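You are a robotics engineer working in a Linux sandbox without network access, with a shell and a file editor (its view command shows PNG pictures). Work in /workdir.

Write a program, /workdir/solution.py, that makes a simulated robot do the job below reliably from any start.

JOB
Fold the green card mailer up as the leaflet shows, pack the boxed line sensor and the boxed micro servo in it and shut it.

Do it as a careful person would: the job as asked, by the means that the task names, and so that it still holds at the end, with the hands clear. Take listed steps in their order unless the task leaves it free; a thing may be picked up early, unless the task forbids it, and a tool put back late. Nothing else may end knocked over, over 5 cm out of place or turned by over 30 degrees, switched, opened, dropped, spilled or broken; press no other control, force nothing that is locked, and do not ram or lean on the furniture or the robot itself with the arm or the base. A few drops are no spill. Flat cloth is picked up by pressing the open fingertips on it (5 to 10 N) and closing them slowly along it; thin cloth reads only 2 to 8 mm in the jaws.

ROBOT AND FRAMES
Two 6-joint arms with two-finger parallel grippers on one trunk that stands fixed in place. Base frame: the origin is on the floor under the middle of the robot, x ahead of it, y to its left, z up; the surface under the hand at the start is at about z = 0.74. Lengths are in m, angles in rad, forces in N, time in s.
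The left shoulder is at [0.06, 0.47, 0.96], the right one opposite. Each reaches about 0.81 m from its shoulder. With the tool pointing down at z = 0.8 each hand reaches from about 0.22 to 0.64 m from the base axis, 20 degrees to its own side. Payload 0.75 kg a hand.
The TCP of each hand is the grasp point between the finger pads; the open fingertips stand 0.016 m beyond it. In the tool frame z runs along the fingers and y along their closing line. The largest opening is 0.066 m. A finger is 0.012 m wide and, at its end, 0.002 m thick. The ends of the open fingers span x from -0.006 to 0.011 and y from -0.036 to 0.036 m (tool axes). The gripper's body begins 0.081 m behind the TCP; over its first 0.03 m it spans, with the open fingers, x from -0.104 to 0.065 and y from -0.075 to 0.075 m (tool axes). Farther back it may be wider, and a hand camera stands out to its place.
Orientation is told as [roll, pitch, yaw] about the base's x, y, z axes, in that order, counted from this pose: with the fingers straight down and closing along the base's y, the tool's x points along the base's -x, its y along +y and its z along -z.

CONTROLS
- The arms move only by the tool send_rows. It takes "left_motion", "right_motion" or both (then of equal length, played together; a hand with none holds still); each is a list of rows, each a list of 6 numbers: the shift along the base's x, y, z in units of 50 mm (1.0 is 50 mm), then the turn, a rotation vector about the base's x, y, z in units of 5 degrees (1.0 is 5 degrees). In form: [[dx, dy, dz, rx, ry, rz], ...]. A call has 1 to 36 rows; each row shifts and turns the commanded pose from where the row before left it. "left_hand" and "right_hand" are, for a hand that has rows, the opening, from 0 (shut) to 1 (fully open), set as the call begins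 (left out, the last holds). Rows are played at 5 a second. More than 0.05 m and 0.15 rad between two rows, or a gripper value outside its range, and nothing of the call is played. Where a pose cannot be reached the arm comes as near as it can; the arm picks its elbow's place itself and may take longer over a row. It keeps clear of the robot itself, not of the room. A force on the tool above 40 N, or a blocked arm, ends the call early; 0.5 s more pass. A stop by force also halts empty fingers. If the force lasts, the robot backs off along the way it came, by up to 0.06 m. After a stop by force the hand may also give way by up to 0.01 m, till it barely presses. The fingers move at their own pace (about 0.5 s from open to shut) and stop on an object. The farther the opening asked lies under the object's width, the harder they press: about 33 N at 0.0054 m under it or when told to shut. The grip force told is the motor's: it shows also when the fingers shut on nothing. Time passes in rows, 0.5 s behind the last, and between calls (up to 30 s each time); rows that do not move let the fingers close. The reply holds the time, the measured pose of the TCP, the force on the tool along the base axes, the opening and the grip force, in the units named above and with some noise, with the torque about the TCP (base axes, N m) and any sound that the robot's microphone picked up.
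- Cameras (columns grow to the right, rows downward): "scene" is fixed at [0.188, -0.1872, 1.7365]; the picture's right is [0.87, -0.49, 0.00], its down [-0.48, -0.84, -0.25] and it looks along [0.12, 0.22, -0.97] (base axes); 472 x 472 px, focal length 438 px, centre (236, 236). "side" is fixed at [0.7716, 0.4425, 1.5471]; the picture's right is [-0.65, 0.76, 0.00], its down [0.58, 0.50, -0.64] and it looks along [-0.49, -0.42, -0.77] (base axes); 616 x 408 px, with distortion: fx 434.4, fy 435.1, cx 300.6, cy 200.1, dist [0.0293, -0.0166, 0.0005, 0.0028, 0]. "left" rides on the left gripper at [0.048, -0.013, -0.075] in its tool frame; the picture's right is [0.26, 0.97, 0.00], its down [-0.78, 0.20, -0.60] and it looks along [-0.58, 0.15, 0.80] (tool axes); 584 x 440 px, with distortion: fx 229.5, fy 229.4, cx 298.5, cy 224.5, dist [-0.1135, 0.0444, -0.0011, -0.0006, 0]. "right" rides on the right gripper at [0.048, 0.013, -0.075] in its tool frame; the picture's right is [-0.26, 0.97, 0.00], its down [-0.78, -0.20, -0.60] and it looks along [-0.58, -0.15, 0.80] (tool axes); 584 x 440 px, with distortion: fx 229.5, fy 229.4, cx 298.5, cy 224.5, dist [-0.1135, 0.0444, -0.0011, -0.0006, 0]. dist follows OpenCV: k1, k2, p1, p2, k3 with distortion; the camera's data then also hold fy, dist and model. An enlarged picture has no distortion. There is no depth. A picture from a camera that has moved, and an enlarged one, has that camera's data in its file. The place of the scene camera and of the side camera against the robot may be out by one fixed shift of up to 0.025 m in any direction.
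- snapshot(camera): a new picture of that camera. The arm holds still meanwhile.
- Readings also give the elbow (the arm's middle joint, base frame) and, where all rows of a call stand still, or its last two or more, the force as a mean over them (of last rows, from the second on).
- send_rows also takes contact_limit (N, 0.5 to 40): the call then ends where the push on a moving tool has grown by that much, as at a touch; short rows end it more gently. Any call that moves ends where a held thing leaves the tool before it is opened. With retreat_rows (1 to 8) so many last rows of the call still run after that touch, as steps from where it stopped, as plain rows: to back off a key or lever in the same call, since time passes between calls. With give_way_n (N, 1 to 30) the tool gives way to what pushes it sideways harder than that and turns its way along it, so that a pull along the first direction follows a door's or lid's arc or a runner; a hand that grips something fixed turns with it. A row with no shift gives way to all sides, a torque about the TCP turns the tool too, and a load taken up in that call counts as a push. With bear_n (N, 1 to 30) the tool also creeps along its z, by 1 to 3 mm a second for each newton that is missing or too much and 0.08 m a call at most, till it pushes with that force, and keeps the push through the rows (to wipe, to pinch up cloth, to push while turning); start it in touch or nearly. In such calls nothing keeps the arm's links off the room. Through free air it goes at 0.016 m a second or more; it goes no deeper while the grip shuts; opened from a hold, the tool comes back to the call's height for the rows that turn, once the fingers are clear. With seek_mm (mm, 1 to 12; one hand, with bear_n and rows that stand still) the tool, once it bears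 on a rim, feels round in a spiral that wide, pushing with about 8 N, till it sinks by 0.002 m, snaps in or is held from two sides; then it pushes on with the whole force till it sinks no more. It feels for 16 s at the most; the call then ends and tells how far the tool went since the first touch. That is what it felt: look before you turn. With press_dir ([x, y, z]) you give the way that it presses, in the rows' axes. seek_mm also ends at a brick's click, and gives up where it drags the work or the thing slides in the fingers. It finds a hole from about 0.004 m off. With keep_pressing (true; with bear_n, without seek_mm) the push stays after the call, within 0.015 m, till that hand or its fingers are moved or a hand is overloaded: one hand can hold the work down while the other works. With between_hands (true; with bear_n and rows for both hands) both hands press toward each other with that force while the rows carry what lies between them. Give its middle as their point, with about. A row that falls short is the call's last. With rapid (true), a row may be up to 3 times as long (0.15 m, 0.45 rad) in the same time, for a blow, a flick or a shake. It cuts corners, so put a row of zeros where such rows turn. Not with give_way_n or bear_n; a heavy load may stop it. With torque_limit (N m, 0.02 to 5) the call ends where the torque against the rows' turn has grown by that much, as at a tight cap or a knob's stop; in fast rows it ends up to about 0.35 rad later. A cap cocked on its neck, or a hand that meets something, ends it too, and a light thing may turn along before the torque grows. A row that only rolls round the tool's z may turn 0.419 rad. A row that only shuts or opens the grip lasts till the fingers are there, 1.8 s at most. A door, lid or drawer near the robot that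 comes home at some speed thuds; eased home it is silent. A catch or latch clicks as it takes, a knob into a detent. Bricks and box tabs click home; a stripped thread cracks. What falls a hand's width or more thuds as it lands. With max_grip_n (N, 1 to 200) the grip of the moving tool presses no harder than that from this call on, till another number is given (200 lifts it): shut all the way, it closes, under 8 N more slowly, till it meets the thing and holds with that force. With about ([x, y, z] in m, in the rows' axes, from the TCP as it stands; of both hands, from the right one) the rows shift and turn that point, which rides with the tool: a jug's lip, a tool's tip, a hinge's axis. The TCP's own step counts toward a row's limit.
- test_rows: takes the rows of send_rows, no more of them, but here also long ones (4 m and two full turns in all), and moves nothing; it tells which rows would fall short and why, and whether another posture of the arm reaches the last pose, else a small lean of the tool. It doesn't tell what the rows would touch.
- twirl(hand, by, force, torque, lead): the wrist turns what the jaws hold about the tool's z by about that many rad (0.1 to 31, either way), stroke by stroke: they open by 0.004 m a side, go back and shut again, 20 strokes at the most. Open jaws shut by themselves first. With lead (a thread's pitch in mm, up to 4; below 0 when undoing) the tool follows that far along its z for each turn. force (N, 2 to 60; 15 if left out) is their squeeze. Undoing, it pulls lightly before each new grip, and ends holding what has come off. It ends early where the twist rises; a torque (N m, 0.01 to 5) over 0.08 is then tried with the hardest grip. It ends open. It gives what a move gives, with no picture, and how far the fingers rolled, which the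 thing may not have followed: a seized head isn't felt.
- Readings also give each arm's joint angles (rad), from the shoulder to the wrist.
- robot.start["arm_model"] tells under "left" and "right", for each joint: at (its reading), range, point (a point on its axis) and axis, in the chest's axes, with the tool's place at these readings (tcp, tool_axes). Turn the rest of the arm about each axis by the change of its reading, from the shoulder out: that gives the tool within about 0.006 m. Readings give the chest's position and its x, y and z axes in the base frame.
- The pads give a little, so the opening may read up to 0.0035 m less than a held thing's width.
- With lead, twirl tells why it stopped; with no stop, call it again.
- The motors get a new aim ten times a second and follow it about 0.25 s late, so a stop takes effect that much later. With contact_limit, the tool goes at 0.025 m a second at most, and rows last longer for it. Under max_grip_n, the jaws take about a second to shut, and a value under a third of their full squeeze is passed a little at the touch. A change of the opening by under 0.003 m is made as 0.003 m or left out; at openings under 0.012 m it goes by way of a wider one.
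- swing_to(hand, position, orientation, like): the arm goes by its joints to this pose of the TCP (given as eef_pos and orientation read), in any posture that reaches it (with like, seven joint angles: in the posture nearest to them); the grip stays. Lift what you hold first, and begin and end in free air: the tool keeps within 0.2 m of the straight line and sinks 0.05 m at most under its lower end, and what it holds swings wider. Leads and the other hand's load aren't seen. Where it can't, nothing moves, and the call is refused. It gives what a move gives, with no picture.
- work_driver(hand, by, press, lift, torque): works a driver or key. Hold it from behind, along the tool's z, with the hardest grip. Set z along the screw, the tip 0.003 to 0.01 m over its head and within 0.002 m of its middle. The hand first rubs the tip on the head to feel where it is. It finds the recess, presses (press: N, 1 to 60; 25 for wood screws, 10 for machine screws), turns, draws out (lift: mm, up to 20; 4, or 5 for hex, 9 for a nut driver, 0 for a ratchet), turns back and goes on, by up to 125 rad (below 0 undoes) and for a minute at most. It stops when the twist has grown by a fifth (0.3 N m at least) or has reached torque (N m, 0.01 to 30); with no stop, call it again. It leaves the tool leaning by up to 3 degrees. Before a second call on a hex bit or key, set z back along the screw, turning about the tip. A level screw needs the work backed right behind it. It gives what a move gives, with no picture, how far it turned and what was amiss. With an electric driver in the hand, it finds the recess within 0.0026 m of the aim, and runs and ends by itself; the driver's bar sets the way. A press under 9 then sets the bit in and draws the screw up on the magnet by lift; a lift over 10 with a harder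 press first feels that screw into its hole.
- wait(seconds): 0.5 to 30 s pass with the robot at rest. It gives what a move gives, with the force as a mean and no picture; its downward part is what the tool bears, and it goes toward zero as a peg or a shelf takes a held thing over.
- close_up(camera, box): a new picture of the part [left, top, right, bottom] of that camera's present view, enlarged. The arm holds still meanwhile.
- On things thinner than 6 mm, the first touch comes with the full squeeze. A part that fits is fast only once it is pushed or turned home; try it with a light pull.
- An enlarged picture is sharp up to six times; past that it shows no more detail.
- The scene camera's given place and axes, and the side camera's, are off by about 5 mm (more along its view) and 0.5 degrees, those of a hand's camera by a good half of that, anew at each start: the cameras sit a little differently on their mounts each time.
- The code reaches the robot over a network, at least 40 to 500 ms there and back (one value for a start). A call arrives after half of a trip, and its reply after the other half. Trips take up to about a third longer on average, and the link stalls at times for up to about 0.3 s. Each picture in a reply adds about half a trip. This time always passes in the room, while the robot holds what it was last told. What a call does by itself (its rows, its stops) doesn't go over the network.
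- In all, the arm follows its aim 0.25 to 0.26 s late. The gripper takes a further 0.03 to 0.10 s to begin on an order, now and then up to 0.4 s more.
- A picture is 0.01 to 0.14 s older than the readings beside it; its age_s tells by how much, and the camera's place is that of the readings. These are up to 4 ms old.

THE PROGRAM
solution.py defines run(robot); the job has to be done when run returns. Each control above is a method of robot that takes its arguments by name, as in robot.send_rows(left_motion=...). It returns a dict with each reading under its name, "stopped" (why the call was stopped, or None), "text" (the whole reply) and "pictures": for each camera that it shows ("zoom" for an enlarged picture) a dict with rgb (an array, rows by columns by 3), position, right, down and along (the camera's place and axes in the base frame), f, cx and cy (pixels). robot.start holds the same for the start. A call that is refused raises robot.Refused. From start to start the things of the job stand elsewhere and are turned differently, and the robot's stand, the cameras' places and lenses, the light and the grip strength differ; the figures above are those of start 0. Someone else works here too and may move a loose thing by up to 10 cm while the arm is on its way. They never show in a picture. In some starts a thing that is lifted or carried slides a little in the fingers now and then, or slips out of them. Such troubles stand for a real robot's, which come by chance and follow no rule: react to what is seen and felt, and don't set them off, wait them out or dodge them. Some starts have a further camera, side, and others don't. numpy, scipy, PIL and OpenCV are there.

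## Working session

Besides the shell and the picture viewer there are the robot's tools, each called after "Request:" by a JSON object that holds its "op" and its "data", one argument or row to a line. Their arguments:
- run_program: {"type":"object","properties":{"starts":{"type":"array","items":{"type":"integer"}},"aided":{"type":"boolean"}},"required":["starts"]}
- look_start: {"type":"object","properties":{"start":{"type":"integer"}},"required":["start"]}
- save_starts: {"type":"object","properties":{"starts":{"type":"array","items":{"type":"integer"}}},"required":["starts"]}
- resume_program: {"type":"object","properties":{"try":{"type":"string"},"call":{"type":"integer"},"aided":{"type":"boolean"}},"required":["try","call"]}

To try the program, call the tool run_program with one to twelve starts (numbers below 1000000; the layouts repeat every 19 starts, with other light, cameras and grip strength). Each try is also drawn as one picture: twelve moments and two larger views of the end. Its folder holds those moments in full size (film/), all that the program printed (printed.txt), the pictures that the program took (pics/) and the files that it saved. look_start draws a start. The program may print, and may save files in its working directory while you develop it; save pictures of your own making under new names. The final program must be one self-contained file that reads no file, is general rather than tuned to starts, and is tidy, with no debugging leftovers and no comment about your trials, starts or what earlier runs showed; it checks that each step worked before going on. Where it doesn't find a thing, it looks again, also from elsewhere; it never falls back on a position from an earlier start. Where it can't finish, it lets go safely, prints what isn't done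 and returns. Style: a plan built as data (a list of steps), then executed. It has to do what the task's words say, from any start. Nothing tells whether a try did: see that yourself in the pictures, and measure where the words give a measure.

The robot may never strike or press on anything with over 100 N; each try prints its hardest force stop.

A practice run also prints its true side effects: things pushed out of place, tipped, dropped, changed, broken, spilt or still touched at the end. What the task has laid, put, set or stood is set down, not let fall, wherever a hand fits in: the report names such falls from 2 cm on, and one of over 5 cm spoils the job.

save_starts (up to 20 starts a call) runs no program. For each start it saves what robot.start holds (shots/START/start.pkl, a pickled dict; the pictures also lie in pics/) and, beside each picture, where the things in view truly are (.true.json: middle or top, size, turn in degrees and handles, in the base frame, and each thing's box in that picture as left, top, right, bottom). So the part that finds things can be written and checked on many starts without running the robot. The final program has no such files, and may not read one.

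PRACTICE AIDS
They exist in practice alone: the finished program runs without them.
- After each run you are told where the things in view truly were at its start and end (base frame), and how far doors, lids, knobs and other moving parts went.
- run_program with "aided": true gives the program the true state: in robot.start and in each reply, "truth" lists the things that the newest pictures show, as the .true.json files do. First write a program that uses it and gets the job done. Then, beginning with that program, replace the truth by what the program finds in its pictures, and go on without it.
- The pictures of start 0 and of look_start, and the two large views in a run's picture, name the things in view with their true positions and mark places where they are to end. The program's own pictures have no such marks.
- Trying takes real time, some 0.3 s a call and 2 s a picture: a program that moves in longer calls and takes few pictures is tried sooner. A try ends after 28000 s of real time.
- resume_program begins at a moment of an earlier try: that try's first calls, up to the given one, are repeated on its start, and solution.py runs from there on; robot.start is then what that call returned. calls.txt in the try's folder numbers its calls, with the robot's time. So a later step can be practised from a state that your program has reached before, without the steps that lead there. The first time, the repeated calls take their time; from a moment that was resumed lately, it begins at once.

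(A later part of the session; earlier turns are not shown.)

```bash
cd /workdir/f; cat h_plan.py e_job.py
```

```text
# ---------------------------------------------------------------------------------------------------- the plan

Step = namedtuple('Step', 'name hand action done stand outcomes tries', defaults=[None, [], 3])

# Where the mailer has to lie for both arms to reach: the least and the greatest x, y and yaw.
NEAR = np.array([(330, -6, -1), (358, 24, 10)])
CRANK = np.array([(340, -15, -2), (368, 30, 10)])
NEARER = np.array([(320, -15, -1), (362, 30, 12)])
AHEAD = np.array([(380, -20, -5), (406, 20, 5)])
TRAY = np.array([(374, -24, -5), (406, 24, 5)])
LID = np.array([(364, -18, -5), (399, 18, 5)])


def bent(crease, least):
    return lambda job: job.fold[crease] >= least


def either(*conditions):
    return lambda job: any(condition(job) for condition in conditions)


def every(*conditions):
    return lambda job: all(condition(job) for condition in conditions)


def locked(side):
    return lambda job: side_rolled(job.fold, side)


def raised(side):
    return either(locked(side), every(bent(f'{side} outer', 28),
                                      lambda job: job.fold[f'{side} top'] + job.fold[f'{side} inner'] > 10))


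def out_of_the_way(part):
    return either(lambda job: part in job.packed or abs(job.parts.get(part, 0 * Z)[1]) > 315, every(*map(raised, HANDS)))


def tried(name, times):
    return lambda job: job.tries[name] >= times


def seated(side):
    return either(lambda job: job.clicks[side] >= 2, tried(f"click the {side} wall's tabs home", 3))


EARS = [(side, end) for side in HANDS for end in ('back', 'front')]
EARS_BEGUN = either(*[bent(f'{side} {end} ear', 45) for side, end in EARS], *map(locked, HANDS))
SHUT = bent('lid', 84)
PLAN = [
    *[Step(f'set the {part.name} aside', 'left', partial(set_aside, part), out_of_the_way(part), tries=4)
      for part in (SENSOR, SERVO)],
    Step('raise a wing', 'left', raise_wing, either(bent('left wing', 37), bent('back', 35)), NEAR,
         [{'left wing': 45}], 6),
    Step('crease the front and back walls', 'left', crease_walls, bent('back', 35), CRANK,
         [{'front': 25, 'back': 54, 'left wing': 5}]),
    Step('stand the back wall up', 'left', set_back_wall,
         either(every(bent('back', 76), tried('stand the back wall up', 1)), bent('front', 60)), NEARER,
         [{'back': 92, 'left back ear': -30, 'right back ear': -30}]),
    Step('stand the front wall up', 'left', set_front_wall, either(bent('front', 86), EARS_BEGUN), AHEAD,
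         [{'front': 90, 'left front ear': -14, 'right front ear': -14}], 5),
    *[Step(f'turn the {side} {end} ear in', side, partial(set_ear, end), either(bent(f'{side} {end} ear', 79), raised(side)),
           TRAY, [{f'{side} {end} ear': 90}], 4) for side, end in EARS],
    Step('straighten the front wall', 'left', nudge_front_wall,
         either(bent('front', 86), every(*map(locked, HANDS)), tried('straighten the front wall', 3),
                every(bent('front', 84), tried('straighten the front wall', 1))), TRAY, [{'front': 88}]),
    *[Step(f'raise the {side} side wall', side, raise_side, raised(side), TRAY,
           [{f'{side} outer': 47, f'{side} top': 21, f'{side} inner': 2}], 4) for side in HANDS],
    *[Step(f'roll the {side} side wall over', side, roll_side, locked(side), TRAY,
           [{f'{side} outer': 90, f'{side} top': 78, f'{side} inner': 101, 'back': 88},
            {f'{side} outer': 52, f'{side} top': 42, f'{side} inner': 58, 'back': 88}], 4) for side in HANDS],
    *[Step(f"click the {side} wall's tabs home", side, seat_tabs, seated(side), TRAY) for side in HANDS],
    *[Step(f'pack the {part.name}', 'left', partial(pack, part), lambda job, part=part: part in job.packed, TRAY, tries=5)
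      for part in (SERVO, SENSOR)],
    *[Step(f'turn the {side} wing in', side, set_wing, either(bent(f'{side} wing', 82), SHUT), TRAY, [{f'{side} wing': 89}])
      for side in HANDS],
    Step('crease the tuck flap', None, crease_tuck, either(bent('tuck', 28), SHUT), LID, [{'tuck': 40}]),
    Step('shut the lid', None, shut_lid, SHUT, LID, [{'lid': 90, 'tuck': 88}, {'lid': 50, 'tuck': 70}]),
]


def square_up(job, stand):
    """Bring the mailer to where both arms can do the next step. Tells whether it had to be moved."""
    if ((stand[0] <= job.pose) & (job.pose <= stand[1])).all():
        return False
    job.tries['square the mailer up'] += 1
    if job.tries['square the mailer up'] > 20:
        raise GiveUp('the mailer does not stay where it is put')
    (carry_tray if job.fold['front'] > 70 else drag_blank)(job, stand.mean(0))
    return True


def execute(job, plan):
    """Carry out the first step that is not done, look at the result, and so on."""
    while step := next((step for step in plan if not step.done(job)), None):
        outcomes = []
        try:
            if step.stand is None or not square_up(job, step.stand):
                attempt = job.tries[step.name]
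                if attempt >= step.tries:
                    raise GiveUp(f'could not {step.name}')
                job.tries[step.name] += 1
                outcomes = step.outcomes
                step.action(Site(job, step.hand, attempt))
        except Setback as reason:
            print(f'Setback while trying to {step.name}: {reason}')
            job.withdraw()
        job.survey(*outcomes)
        job.check_contents()


def run(robot):
    job = Job(robot)
    try:
        job.calibrate()
        for part in (SENSOR, SERVO):
            job.locate(part)
        job.survey()
        execute(job, PLAN)
        print('The mailer is folded, packed and shut.')
    except (GiveUp, Setback, robot.Refused) as reason:
        print(f'Stopping: {reason}.')
        print('Not done:', '; '.join(step.name for step in PLAN if not step.done(job)))
        try:
            job.withdraw()
            job.to_lookout()
        except (Setback, robot.Refused):
            print('The hands could not be drawn back fully.')
# ---------------------------------------------------------------------------------------------------- the job's state

FLAT = dict.fromkeys(CREASES, 0.0)
WIDE_OPEN = dict.fromkeys(HANDS, FULL_GAP)
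LOOKOUT = ((335, 310, 210), leaning(0, 0, 0))
OTHER_LOOKOUT = ((290, 270, 260), leaning(8, -6, 25))
PART_LOOKOUTS = [((290, 300, 190), leaning(14, 0, 90)), ((330, 150, 240), leaning(12, -8, 110)),
                 ((390, 390, 200), leaning(16, 0, 70))]
SIGHTING_POSES = [((380, 190, 130), leaning(0, 12, 30)), ((420, 130, 90), leaning(-25, 20, 75)),
                  ((480, 130, 70), leaning(0, 14, 90)), ((450, 190, 60), leaning(-15, 48, 30)),
                  ((350, 110, 60), leaning(0, 35, 0)), ((390, 110, 60), leaning(-14, 17, 270)),
                  ((390, 210, 70), leaning(-4, 12, 280)), ((350, 170, 150), leaning(-10, 25, 200)),
                  ((400, 150, 120), leaning(-10, 50, 90)), ((335, 240, 210), leaning(0, 0, 0))]
ARM_SPREAD = np.array([0.03, 0.015, 0.015, 0.06, 0.04, 0.08] + [3] * 3 + [0.005] * 3)
Sight = namedtuple('Sight', 'hand joints nominal camera pivot weight')


class Job:
    """What is known about the mailer and the parts, and the means of finding it out."""

    def __init__(self, robot):
        self.rig = Rig(robot)
        self.pose, self.fold = None, dict(FLAT)
        self.views = []
        self.parts = {}
        self.packed = set()
        self.clicks = Counter()
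        self.tries = Counter()

    def to_lookout(self, lookout=LOOKOUT):
        self.rig.move(both(lookout), 220, WIDE_OPEN, rest=1, by_joints=True)

    def to_work_frame(self, points):
        return np.asarray(points, float) @ turn(Z, self.pose[2]).T + (*self.pose[:2], 0)

    def to_mailer_frame(self, pose):
        return np.r_[(turn(Z, -self.pose[2]) @ (*(pose - self.pose)[:2], 0))[:2], pose[2] - self.pose[2]]

    def find_blank(self):
        """The flat blank in the scene camera, with the hands first in one place and then in another."""
        for lookout in (LOOKOUT, OTHER_LOOKOUT, LOOKOUT):
            self.to_lookout(lookout)
            tracker = Tracker([self.rig.look('scene')], (0, 0, 0), FLAT)
            tracker.search()
            self.pose = tracker.pose
            view = self.rig.look('scene', self.surroundings(40))
            sight = sight_blank(view, self.pose, np.array([25, 25, 20, 0.01, 0.01, 0.1]))
            if sight:
                return sight[0]
        raise GiveUp('the flat mailer is nowhere to be seen')

    def calibrate(self):
        """Find the errors of both arms and of all cameras from pictures of the flat blank."""
        for _ in range(3):
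            before = self.find_blank()
            guess, sights = self.pose, []
            for waypoint in SIGHTING_POSES:
                paths = both(waypoint)
                shift = np.clip(guess[1] + 0.8 * guess[2], -70, 100) * V
                self.rig.move({hand: [path[0]._replace(tip=path[0].tip + shift)] for hand, path in paths.items()}, 220,
                              rest=1, by_joints=True)
                sights += filter(None, map(self.sight_with, HANDS))
                self.adjust(sights, guess)
            view = self.rig.look('scene', self.surroundings(40))
            after = sight_blank(view, guess, np.array([25, 25, 20, 0.01, 0.01, 0.1]))
            enough = min(Counter(sight.hand for sight in sights)[hand] for hand in HANDS) >= 5
            if enough and after and np.abs(after[0].across(CORNERS) - before.across(CORNERS)).max() < 3:
                scene = after[0].from_mailer((0, 0, -self.pose[2]))
                self.rig.scene = self.rig.scene._replace(eye=scene.eye + (*self.pose[:2], 0), axes=scene.axes)
                return
        raise GiveUp('the arms could not be measured against the mailer')

    def sight_with(self, hand):
        arm, picture = self.rig.arms[hand], self.rig.shoot(hand)
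        nominal = Camera.of(picture)
        tracker = Tracker([View(arm.camera(nominal, arm.joints, arm.errors), picture['rgb'])], self.pose, FLAT)
        tracker.slide(8)
        sight = sight_blank(tracker.views[0], tracker.pose, np.array([20, 20, 20, 0.08, 0.08, 0.08]))
        if sight:
            covariance = 2 * sight[2] + np.diag([0.25] * 3 + [0.0015] * 3) ** 2
            return Sight(hand, arm.joints, nominal, *sight[:2], np.linalg.inv(np.linalg.cholesky(covariance)))

    def adjust(self, sights, guess):
        """The blank's pose and the arms' errors that best explain the sights."""
        def misfit(x):
            rows = [np.zeros(1)]
            for hand, joints, nominal, seen, pivot, weight in sights:
                errors = x[3:15] if hand == 'left' else x[15:]
                camera = self.rig.arms[hand].camera(nominal, joints, errors).from_mailer(guess + x[:3])
                twist = camera.axes @ seen.axes.T
                rows.append(weight @ np.r_[camera.eye - pivot - twist @ (seen.eye - pivot), rotvec(twist)])
            return np.concatenate(rows)

        x = least_squares(misfit, np.r_[25, 25, 3, ARM_SPREAD, ARM_SPREAD], (1e4, 1e4, 10, 4, 3))[0]
        self.pose, self.rig.arms['left'].errors, self.rig.arms['right'].errors = guess + x[:3], x[3:15], x[15:]

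    def surroundings(self, margin, *folds):
        corners = np.vstack([np.vstack(outlines(fold)) for fold in (self.fold, *folds)])
        return self.to_work_frame(np.vstack([corners + margin * way for way in (U, -U, V, -V)]))

    def survey(self, *outcomes):
        """Measure the mailer with the hands clear of it; outcomes tell how the creases just worked on may stand."""
        guesses = [{**self.fold, **outcome} for outcome in outcomes] + [self.fold]
        changed = [crease for crease in CREASES if any(crease in outcome for outcome in outcomes)]
        for lookout, narrow in ((LOOKOUT, True), (LOOKOUT, False), (OTHER_LOOKOUT, False)):
            self.to_lookout(lookout)
            points = self.surroundings(30, *guesses) if narrow else None
            self.views = [self.rig.look(name, points) for name in ('scene', *HANDS)]
            fits = []
            for fold in guesses:
                tracker = Tracker(self.views, self.pose, fold)
                if not narrow:
                    tracker.search()
                fits.append((tracker.fit(changed), tracker))
                if fits[-1][0] > 0.85:
                    break
            quality, tracker = max(fits, key=lambda fit: fit[0])
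            if quality > 0.65:
                self.pose, self.fold = tracker.pose, tracker.fold
                return quality
        raise GiveUp('the mailer cannot be made out in the pictures')

    def follow(self, bends):
        """In the middle of a manoeuvre, with some creases bent about so: measure how far the mailer has slid."""
        fold = {**self.fold, **bends}
        points = self.surroundings(20, fold)
        tracker = Tracker([self.rig.look(name, points) for name in ('scene', *HANDS)], self.pose, fold)
        tracker.slide()
        tracker.refine((8, 5, 3), list(bends))
        if tracker.quality() < 0.5 or np.abs(tracker.pose - self.pose).max() > 30:
            raise Setback('the mailer has slid away')
        self.pose = tracker.pose

    def glance(self):
        """With the hands about to touch it: make sure that the mailer still lies where it did."""
        tracker = Tracker([self.rig.look('scene', self.surroundings(20))], self.pose, self.fold)
        hits, misses = (count.sum() for count in tracker.tally())
        if misses > hits + 10:
            raise Setback('the mailer has been moved')

    def locate(self, part):
        """Find a part on the bench, looking from one place after another."""
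        likely = 'left' if self.parts.get(part, (0, part.berth))[1] > 0 else 'right'
        for waypoint in PART_LOOKOUTS:
            for hand in (likely, OTHER[likely]):
                self.rig.move({hand: [mirrored(waypoint, hand)], OTHER[hand]: [mirrored(LOOKOUT, OTHER[hand])]}, 220,
                              WIDE_OPEN, rest=1, by_joints=True)
                for camera in (hand, 'scene'):
                    pose = find_part(self.rig.look(camera), part, (430, 260 * SIGN[hand]), 260, cell=2.5)
                    if pose is not None:
                        self.parts[part] = pose
                        return pose
        raise GiveUp(f'the {part.name} is nowhere to be seen')

    def check_contents(self):
        """While the finished tray stands open, note which parts lie in it."""
        if not all(side_rolled(self.fold, side) for side in HANDS) or self.fold['lid'] > 30:
            return
        for part in (SERVO, SENSOR):
            self.packed.discard(part)
            for view in self.views:
                pose = find_part(view, part, self.pose, 75)
                if pose is not None and (np.abs(self.to_mailer_frame(pose)[:2]) < (35, 68)).all():
                    self.parts[part] = pose
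                    self.packed.add(part)
                    break

    def lane(self):
        """The v of the strip of floor between the two packed parts."""
        return np.mean([self.to_mailer_frame(self.parts[part])[1] - np.sign(part.berth) * part.size[1] / 2
                        for part in self.packed])

    def withdraw(self):
        """Let go, and draw each hand back along its fingers, up, and out to its side."""
        paths, gaps = {}, {}
        for hand, arm in self.rig.arms.items():
            tip, axes = arm.pose()
            paths[hand] = [(tip, axes)] * 2
            if abs(tip[1]) < 280 or tip[2] < 120:
                back = tip - 80 * axes[:, 2]
                aside = np.array([min(tip[0], 440), max(SIGN[hand] * back[1], 200) * SIGN[hand], max(tip[2], 170)])
                paths[hand] = [(back if joints_for(hand, back, axes) is not None else tip + (-15, 30 * SIGN[hand], 40), axes),
                               (aside, axes)]
            gaps[hand] = max(arm.gap + 12, 30) if arm.gap > 1 else 8
        self.rig.move({hand: [self.rig.arms[hand].pose()] for hand in HANDS}, 60, gaps, rest=3)
        self.rig.move(paths, 100)


class Site:
    """The mailer's frame for a manoeuvre. These are written with the left hand at work on the mailer's left side
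    and the right hand holding; for the right hand the site mirrors them."""

    def __init__(self, job, hand, attempt):
        self.job, self.rig, self.attempt = job, job.rig, attempt
        self.hand = hand or ('left' if job.pose[1] > 0 else 'right')
        self.arm = job.rig.arms[self.hand]
        self.pinned_at = job.pose

    def bend(self, crease):
        return self.job.fold[crease if crease in PANELS else f'{self.hand} {crease}']

    def place(self, waypoint, hand):
        """The working hand follows the mailer when it slides; the holding hand keeps its place."""
        tip, axes, push = mirrored(waypoint, self.hand)
        x, y, yaw = self.job.pose if hand == self.hand else self.pinned_at
        heading = turn(Z, yaw)
        return Waypoint(heading @ tip + (x, y, 0), heading @ axes, heading @ push)

    def move(self, speed, work=(), hold=(), gap=None, hold_gap=None, **options):
        roles = ((self.hand, work, gap), (OTHER[self.hand], hold, hold_gap))
        self.rig.move({hand: [self.place(waypoint, hand) for waypoint in path] for hand, path, _ in roles if path}, speed,
                      {hand: width for hand, _, width in roles if width is not None}, **options)

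    def approach(self, work=(), hold=(), gap=None, hold_gap=None):
        """Swing in from the lookout and check on the mailer once more."""
        self.move(200, work, hold, gap, hold_gap, by_joints=True)
        self.job.glance()

    def make_up(self, waypoint):
        """If the working hand has fallen short of a waypoint, aim that much beyond it."""
        aim = self.place(waypoint, self.hand)
        short = aim.tip - self.arm.pose()[0]
        if np.linalg.norm(short) > 1.5:
            self.rig.move({self.hand: [aim._replace(tip=aim.tip + short.clip(-12, 12))]}, 30, rest=1)
```

```bash
cd /workdir/f; cat a_base.py b_model.py d_motion.py
```

```text
"""Fold the card mailer, pack the two boxed parts in it and shut it.

PLAN, at the end of this file, lists the steps. Before each step the cameras measure where the mailer lies and how
far each of its creases is bent; the first step whose result is not there yet is then carried out.

Lengths are in mm, forces in N, joint angles in rad and all other angles in degrees. The work frame is the robot's
base frame with z counted from the bench top. The mailer's frame has its origin under the middle of the base panel,
u pointing from the front wall to the lid and v to the left.
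"""
import re
from collections import Counter, namedtuple
from functools import partial

import cv2
import numpy as np
from scipy.spatial.transform import Rotation

BENCH = np.array([0, 0, 740.0])
U, V, Z = np.eye(3)
HANDS = ('left', 'right')
SIGN = {'left': 1, 'right': -1}
OTHER = {'left': 'right', 'right': 'left'}


class Setback(Exception):
    """A step did not go as planned; the hands withdraw and the mailer is looked at again."""


class GiveUp(Exception):
    """The job cannot be finished."""


# ---------------------------------------------------------------------------------------------------- geometry

def rot(vector):
    """The matrix of a rotation vector (rad)."""
    return cv2.Rodrigues(np.asarray(vector, float))[0]


def rotvec(matrix):
    return Rotation.from_matrix(matrix).as_rotvec()


def turn(axis, degrees):
    return rot(axis * np.radians(degrees))


def cos_sin(degrees):
    return np.cos(np.radians(degrees)), np.sin(np.radians(degrees))


def unit(vector):
    return np.asarray(vector, float) / np.linalg.norm(vector)


def leaning(du, dv, roll):
    """The axes of a hand that stands du and dv degrees towards +u and +v of its fingertips, closing at roll from u."""
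    return frame(-np.array([*np.tan(np.radians([du, dv])), 1]), (*cos_sin(roll), 0))


def frame(z, y):
    """The tool's axes with the fingers along z, closing as nearly as possible along y."""
    z = unit(z)
    y = unit(y - z * np.dot(y, z))
    return np.column_stack([np.cross(y, z), y, z])


def least_squares(residuals, spread, tolerances):
    """Robust Gauss-Newton fit of unknowns that lie about zero with the given spread; one round for each tolerance."""
    x = np.zeros(len(spread))
    for tolerance in tolerances:
        r = residuals(x)
        slope = np.column_stack([(residuals(x + step) - r) / step.sum() for step in np.diag(spread * 4e-3)])
        weighted = slope.T / (1 + (r / tolerance) ** 2)
        information = weighted @ slope + np.diag(spread ** -2.0)
        x = x - np.linalg.solve(information, weighted @ r + x / spread ** 2)
    return x, np.linalg.inv(information)


def climb(score, x, steps, halvings):
    """Pattern search for the highest score."""
    x, steps, best = np.array(x, float), np.array(steps, float), score(x)
    for _ in range(halvings + 1):
        for _ in range(12):
            before = best
            for step in np.vstack([np.diag(steps), -np.diag(steps)]):
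                value = score(x + step)
                if value > best:
                    x, best = x + step, value
            if best == before:
                break
        steps /= 2
    return x


# ---------------------------------------------------------------------------------------------------- the arms

SHOULDER = {hand: np.array([60, 470 * SIGN[hand], 220.0]) for hand in HANDS}
UPPER_ARM, FOREARM, WRIST_TO_TCP = np.array([59.55, 0, 300]), 300.0, 199.7
TOOL_ON_WRIST = np.array([[0, 0, 1.0], [0, 1, 0], [-1, 0, 0]])
TCP_TO_TIP = np.array([3.6, 0, 15.6])
FULL_GAP = 66.6
LEAST_ROLL = -3.25


def linkage(hand, q):
    """The point between the fingertips, the tool's axes, the elbow and the wrist at these joint angles."""
    mirror = -SIGN[hand]
    upper = rot(Z * mirror * q[0]) @ rot(V * q[1])
    fore = upper @ rot(V * (q[2] - np.pi / 2))
    axes = fore @ rot(U * mirror * q[3]) @ rot(V * q[4]) @ rot(U * mirror * q[5]) @ TOOL_ON_WRIST
    elbow = SHOULDER[hand] + upper @ UPPER_ARM
    wrist = elbow + FOREARM * fore[:, 0]
    return wrist + axes @ (WRIST_TO_TCP * Z + TCP_TO_TIP), axes, elbow, wrist


def tip_pose(hand, q):
    return linkage(hand, q)[:2]


def joints_for(hand, tip, axes):
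    """The joint angles that put the fingertips there, elbow up; None if that is out of reach."""
    wrist = tip - axes @ (WRIST_TO_TCP * Z + TCP_TO_TIP) - SHOULDER[hand]
    upper, span, out = np.linalg.norm(UPPER_ARM), np.linalg.norm(wrist), np.hypot(*wrist[:2])
    if span > upper + FOREARM:
        return None
    heading = np.arctan2(wrist[1], wrist[0])
    rise = np.arctan2(wrist[2], out) + np.arccos((upper ** 2 + span ** 2 - FOREARM ** 2) / (2 * upper * span))
    dip = np.arctan2(upper * np.sin(rise) - wrist[2], out - upper * np.cos(rise))
    shoulder = np.pi / 2 - rise - np.arctan2(UPPER_ARM[0], UPPER_ARM[2])
    m = (rot(Z * heading) @ rot(V * dip)).T @ axes @ TOOL_ON_WRIST.T
    mirror = -SIGN[hand]
    roll = (mirror * np.arctan2(m[0, 1], m[0, 2]) - LEAST_ROLL) % (2 * np.pi) + LEAST_ROLL
    return np.array([mirror * heading, shoulder, dip - shoulder + np.pi / 2, mirror * np.arctan2(m[1, 0], -m[2, 0]),
                     np.arccos(np.clip(m[0, 0], -1, 1)), roll])


def tip_slopes(hand, q):
    """How far the fingertips move per rad of each joint."""
    tip = tip_pose(hand, q)[0]
    return np.column_stack([(tip_pose(hand, q + step)[0] - tip) / 1e-5 for step in np.eye(6) * 1e-5])


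# ---------------------------------------------------------------------------------------------------- the mailer

HALF_CARD = 1.5
Panel = namedtuple('Panel', 'parent hinge axis outline')


def blank():
    """The panels of the flat blank, each after the panel it hangs on."""
    def whole(half):
        return half + [(u, -v) for u, v in reversed(half)]

    notch = [(-113.4 + 11 * c, 11.2 * s) for c, s in map(cos_sin, (15, 45, 70, 90))]
    ear = [(57.6, 89.9), (57.6, 135.8), (61.8, 140.3), (95.5, 140.2), (109.8, 115), (111.2, 89.9)]
    wing = [(116.5, 81.85), (117.7, 90.7), (121.6, 99.2), (128, 107.6), (137, 116.3), (149, 125.1), (160.8, 132.3),
            (193.5, 132.3), (212.2, 81.85)]
    tuck = [(217.4, 77.7), (249, 77.7), (257.2, 76), (264.8, 70.9), (269.2, 64.1), (270.9, 55.8)]
    panels = {'base': (None, 0 * U, U, whole([(-54, 93.3), (54.1, 93.3)])),
              'front': ('base', -54 * U, V, whole(notch + [(-113.4, 91.2), (-54, 91.2)])),
              'back': ('base', 54.1 * U, -V, whole([(54.1, 91.2), (114.3, 91.2)])),
              'lid': ('back', 113 * U, -V, whole([(113, 83.3), (218.8, 83.3)])),
              'tuck': ('lid', 217.4 * U, -V, whole(tuck))}
    for side, sign in SIGN.items():
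        for name, parent, hinge, outline in (
                ('outer', 'base', 93.3, [(-55.6, 93.3), (-55.6, 153.8), (55.6, 153.8), (55.6, 93.3)]),
                ('top', f'{side} outer', 152.3, [(-51.5, 152.3), (-51.5, 159.2), (51.5, 159.2), (51.5, 152.3)]),
                ('inner', f'{side} top', 159.15, [(-51.4, 159.2), (-48.4, 216.9), (48.4, 216.9), (51.4, 159.2)]),
                ('front ear', 'front', 89.9, [(-u, v) for u, v in ear]),
                ('back ear', 'back', 89.9, ear),
                ('wing', 'lid', 81.85, wing)):
            panels[f'{side} {name}'] = (parent, sign * hinge * V, sign * U, [(u, sign * v) for u, v in outline])
    return {name: Panel(parent, hinge, axis, np.array([(u, v, 0.0) for u, v in outline]))
            for name, (parent, hinge, axis, outline) in panels.items()}


PANELS = blank()
NAMES = list(PANELS)
CREASES = NAMES[1:]
CORNERS = np.vstack([panel.outline for panel in PANELS.values()])
CORNER_OWNER = np.repeat(np.arange(len(NAMES)), [len(panel.outline) for panel in PANELS.values()])
CORNER_SPLITS = np.flatnonzero(np.diff(CORNER_OWNER)) + 1
CHART_ORIGIN, CHART_SCALE = np.array([-130, -230]), 2


def chart():
    """A raster of the flat blank that tells which panel lies where (-1: none)."""
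    owner = np.full((920, 840), -1, np.int16)
    for index, panel in enumerate(PANELS.values()):
        cv2.fillPoly(owner, [np.int32(np.round((panel.outline[:, :2] - CHART_ORIGIN) * CHART_SCALE))], index)
    return owner


CHART = chart()


def panel_at(points):
    cell = np.round((points[..., :2] - CHART_ORIGIN) * CHART_SCALE).clip(0, np.array(CHART.shape[::-1]) - 1).astype(int)
    return CHART[cell[..., 1], cell[..., 0]]


def rim(pitch=4.0):
    """Points along the panels' outlines: owner, place, direction, outward normal, and whether it is a cut edge."""
    rows = []
    for index, panel in enumerate(PANELS.values()):
        for a, b in zip(panel.outline, np.roll(panel.outline, -1, 0)):
            along = unit(b - a)
            out = np.cross(along, Z) * np.sign(cv2.contourArea(np.float32(panel.outline[:, :2]), True))
            count = max(1, int((np.linalg.norm(b - a) - 2) / pitch))
            for point in a + np.outer((np.arange(count) + 0.5) / count, b - a):
                at_tab = abs(point[1]) > 216 and 15 < abs(point[0]) < 41
                if not at_tab:
                    rows.append((index, point, along, out, panel_at(point + out) < 0))
    return namedtuple('Rim', 'owner point along out cut')(*map(np.array, zip(*rows)))


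RIM = rim()


def hanging_on(name):
    """The indices of a panel and of all that move with it."""
    family = [name]
    for other, panel in PANELS.items():
        if panel.parent in family:
            family.append(other)
    return [NAMES.index(member) for member in family]


def fold_up(fold):
    """Rotation and shift of every panel in the mailer's frame, for the given crease angles."""
    placed = {'base': (np.eye(3), HALF_CARD * Z)}
    for name in CREASES:
        parent, hinge, axis, _ = PANELS[name]
        (axes, shift), bend = placed[parent], turn(axis, fold.get(name, 0))
        placed[name] = (axes @ bend, shift + axes @ (hinge - bend @ hinge))
    return tuple(map(np.array, zip(*placed.values())))


def carried(placed, owner, points):
    """Where points of the flat blank get to with their panels."""
    return np.einsum('nij,nj->ni', placed[0][owner], points) + placed[1][owner]


def on_panel(name, fold, point, axes=np.eye(3)):
    turned, shift = (part[NAMES.index(name)] for part in fold_up(fold))
    return turned @ point + shift, turned @ axes


def card_on_rays(placed, eye, points):
    """For each panel and each ray from the eye through a point: how far before the point it is hit (nan: missed)."""
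    axes, shift = placed
    start = np.einsum('kij,ki->kj', axes, eye - shift)[:, None]
    ray = (points - eye) @ axes
    share = -start[..., 2] / np.where(np.abs(ray[..., 2]) < 1e-6, 1e-6, ray[..., 2])
    hit = (share > 0) & (panel_at(start + share[..., None] * ray) == np.arange(len(NAMES))[:, None])
    return np.where(hit, (1 - share) * np.linalg.norm(points - eye, axis=1), np.nan)


# ---------------------------------------------------------------------------------------------------- moving

Waypoint = namedtuple('Waypoint', 'tip axes push', defaults=[(0, 0, 0)])


class Arm:
    """One soft arm: turns true fingertip poses and pushes into the rows that bring them about."""
    STIFFNESS = np.array([43, 265, 227, 78, 37, 10.4]) * 1000
    TRAILING = np.array([5, 11.5, 5, 1, 0, 6]) / 1000
    DROOP = 7
    LIMITS = np.array([(-3, -1.75, 0.3, -3, -1.8, -2.99), (3, 1.185, 3.05, 3, 2.15, 2.99)])

    def __init__(self, hand, reply):
        self.hand = hand
        self.errors = np.zeros(12)  # of the six joint readings, then of the camera's mount (shift, turn)
        self.bias = np.zeros(6)
        self.read(reply)
        self.restart()

    def read(self, reply):
        self.joints = np.delete(reply[f'{self.hand}_joint angles'], 2)
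        self.tcp = np.array(reply[f'{self.hand}_eef_pos']) * 1000 - BENCH
        self.axes = Rotation.from_euler('xyz', reply[f'{self.hand}_orientation']).as_matrix() @ np.diag([-1, 1, -1])
        self.gap = reply[f'{self.hand}_grip_width'] * 1000

    def restart(self):
        """After a stop the robot's commanded pose is the measured one."""
        self.sent, self.aim = (self.tcp, self.axes), np.r_[self.joints, 0, 0, 0]
        self.travel = np.zeros(6)

    def pose(self):
        tip, axes = tip_pose(self.hand, self.joints + self.errors[:6])
        return tip + self.tcp + self.axes @ TCP_TO_TIP - tip_pose(self.hand, self.joints)[0], axes

    def target(self):
        """The true joint angles aimed at, and the push."""
        return self.aim + np.r_[self.errors[:6], 0, 0, 0]

    def trim(self):
        """Learn from how far the hand has come to rest off its aim."""
        (tip, axes), (aim, aim_axes) = self.pose(), tip_pose(self.hand, self.target())
        self.bias += np.r_[0.7 * (tip - aim).clip(-8, 8), 0.4 * rotvec(axes @ aim_axes.T)]

    def sag(self, q):
        tip, axes, elbow, wrist = linkage(self.hand, q)
        outward = unit((wrist - SHOULDER[self.hand]) * (1, 1, 0))
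        forearm = (0.7 * (wrist - elbow) + 0.9 * (tip - axes @ (13.6, 0, 135.6) - elbow)) @ outward
        upper = forearm + 2.6 * (elbow - SHOULDER[self.hand]) @ outward
        return np.array([0, 2.0 * upper, 1.3 * forearm, 0, 0, 0]) * 9.81e-6

    def row(self, target):
        """The next row for send_rows, allowing for joint friction, sag and the give under the push."""
        q, push = target[:6] - self.errors[:6], target[6:]
        self.travel = (self.travel + (q - self.aim[:6]) / 0.003).clip(-1, 1)
        self.aim = np.r_[q, push]
        lead = self.TRAILING * self.travel - self.sag(q) + push @ tip_slopes(self.hand, target[:6]) / self.STIFFNESS
        tip, axes = tip_pose(self.hand, (q + lead).clip(*self.LIMITS))
        axes = rot(-self.bias[3:]) @ axes
        shift = tip - self.bias[:3] - self.DROOP * Z - axes @ TCP_TO_TIP - self.sent[0]
        twist = rotvec(axes @ self.sent[1].T)
        share = 1 / max(1, np.linalg.norm(shift) / 49, np.linalg.norm(twist) / 0.148)
        self.sent = (self.sent[0] + share * shift, rot(share * twist) @ self.sent[1])
        return [*(share * shift / 50), *(np.degrees(share * twist) / 5)]

    def course(self, waypoints, by_joints, pieces=8):
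        """Closely spaced targets through the waypoints, in straight lines or in the joints."""
        def joints(tip, axes):
            q = joints_for(self.hand, tip, axes)
            if q is None:
                raise Setback(f'the {self.hand} hand cannot reach that far')
            return q

        targets = [self.target()]
        for tip, axes, push in waypoints:
            first, last = targets[-1], np.r_[joints(tip, axes), push]
            start, start_axes = tip_pose(self.hand, first)
            for share in np.arange(1, pieces + 1) / pieces:
                targets.append(first + share * (last - first))
                if not by_joints:
                    targets[-1][:6] = joints(start + share * (tip - start),
                                             rot(share * rotvec(axes @ start_axes.T)) @ start_axes)
        return np.array(targets)

    def durations(self, targets, speed):
        poses = [tip_pose(self.hand, target) for target in targets]
        return [max(np.linalg.norm(b[0] - a[0]) / speed, np.linalg.norm(rotvec(b[1] @ a[1].T)) / min(0.6, speed / 83),
                    change[:6].max() / min(1.0, speed / 50), change[6:].max() / 15, 1e-6)
                for a, b, change in zip(poses, poses[1:], np.abs(np.diff(targets, axis=0)))]

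    def camera(self, nominal, joints, errors):
        """Where the hand's camera truly is, given where the robot takes it to be."""
        (told, told_axes), (tip, axes) = tip_pose(self.hand, joints), tip_pose(self.hand, joints + errors[:6])
        return nominal._replace(eye=tip + axes @ ((nominal.eye - told) @ told_axes + errors[6:9]),
                                axes=axes @ rot(errors[9:]) @ told_axes.T @ nominal.axes)


class Rig:
    """Both arms and the cameras."""
    ROW_TIME, ROWS_PER_CALL = 0.2, 36

    def __init__(self, robot):
        self.robot = robot
        self.arms = {hand: Arm(hand, robot.start) for hand in HANDS}
        self.scene = Camera.of(robot.start['pictures']['scene'])
        self.shapes = {name: picture['rgb'].shape[1::-1] for name, picture in robot.start['pictures'].items()}
        self.lenses = {name: Camera.of(picture) for name, picture in robot.start['pictures'].items()}
        self.mounts = {hand: ((self.lenses[hand].eye - arm.tcp) @ arm.axes, arm.axes.T @ self.lenses[hand].axes)
                       for hand, arm in self.arms.items()}
        self.clicks = 0

    def note(self, reply):
        for arm in self.arms.values():
            arm.read(reply)
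        self.clicks += sum(line.count('click') for line in reply['text'].splitlines() if 'heard' in line)
        return reply

    def wait(self, seconds):
        self.note(self.robot.wait(seconds=seconds))

    def move(self, paths, speed, gaps=None, rest=0, by_joints=False, trim=False, carrying=False, **options):
        """Take the hands through their waypoints together at this speed (mm/s), then stand still for some rows."""
        count = max(map(len, paths.values()))
        courses = {hand: self.arms[hand].course([Waypoint(*w) for w in path + path[-1:] * (count - len(path))], by_joints)
                   for hand, path in paths.items()}
        clock = np.r_[0, np.cumsum(np.max([self.arms[hand].durations(courses[hand], speed) for hand in paths], 0))]
        ticks = np.r_[np.linspace(0, clock[-1], int(np.ceil(clock[-1] / self.ROW_TIME)) + 1)[1:], [clock[-1]] * rest]
        targets = {hand: np.column_stack([np.interp(ticks, clock, column) for column in course.T])
                   for hand, course in courses.items()}
        options.update({f'{hand}_hand': min(1.0, gap / FULL_GAP) for hand, gap in (gaps or {}).items()})
        self.play(targets, len(ticks), carrying, options)
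        if trim:
            for hand in paths:
                self.arms[hand].trim()

    def play(self, targets, count, carrying, options):
        """Send the rows. Card that slides off a finger stops a call too; that move is taken up again."""
        done = resumed = 0
        while done < count:
            rows = {f'{hand}_motion': [self.arms[hand].row(target) for target in course[done:done + self.ROWS_PER_CALL]]
                    for hand, course in targets.items()}
            reply = self.note(self.robot.send_rows(**rows, **options))
            stopped = reply['stopped']
            if stopped and 'held thing' in stopped and not carrying and resumed < 6:
                resumed += 1
                done = min(done + int(re.search(r'row (\d+)', stopped)[1]) - 1, count - 1)
                for hand, arm in self.arms.items():
                    arm.sent = (arm.tcp, arm.axes)
                    targets.setdefault(hand, np.tile(arm.target(), (count, 1)))
            elif stopped or 'out of reach' in reply['text']:
                for hand in HANDS if stopped else targets:
                    self.arms[hand].restart()
                raise Setback(stopped or 'a pose was out of reach')
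            else:
                done += self.ROWS_PER_CALL

    def shoot(self, name, points=None):
        """A picture without distortion, narrowed down to the points if there are any."""
        size = np.array(self.shapes[name], float)
        low, high = 0 * size, size
        if points is not None:
            camera = self.scene
            if name in HANDS:
                (tip, axes), (place, mount_axes) = self.arms[name].pose(), self.mounts[name]
                camera = self.lenses[name]._replace(eye=tip + axes @ (place - TCP_TO_TIP), axes=axes @ mount_axes)
            pixels = camera.project(points).clip(0, size)
            half = size / 2 * np.clip((np.ptp(pixels, axis=0) / size).max(), 1 / 5, 1)
            middle = ((pixels.min(0) + pixels.max(0)) / 2).clip(half, size - half)
            low, high = middle - half, middle + half
        box = [int(round(side)) for side in (*low, *high)]
        return self.robot.close_up(camera=name, box=box)['pictures']['zoom']

    def look(self, name, points=None):
        picture = self.shoot(name, points)
        camera = Camera.of(picture)
        if name in HANDS:
            arm = self.arms[name]
            return View(arm.camera(camera, arm.joints, arm.errors), picture['rgb'])
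        return View(camera._replace(eye=self.scene.eye, axes=self.scene.axes), picture['rgb'])


def mirrored(waypoint, hand):
    """A waypoint written for the left hand, as it is for the given one."""
    tip, axes, push = Waypoint(*waypoint)
    mirror = np.diag([1.0, SIGN[hand], 1.0])
    return Waypoint(mirror @ tip, mirror @ axes @ mirror, mirror @ push)


def both(*waypoints):
    return {hand: [mirrored(waypoint, hand) for waypoint in waypoints] for hand in HANDS}
```

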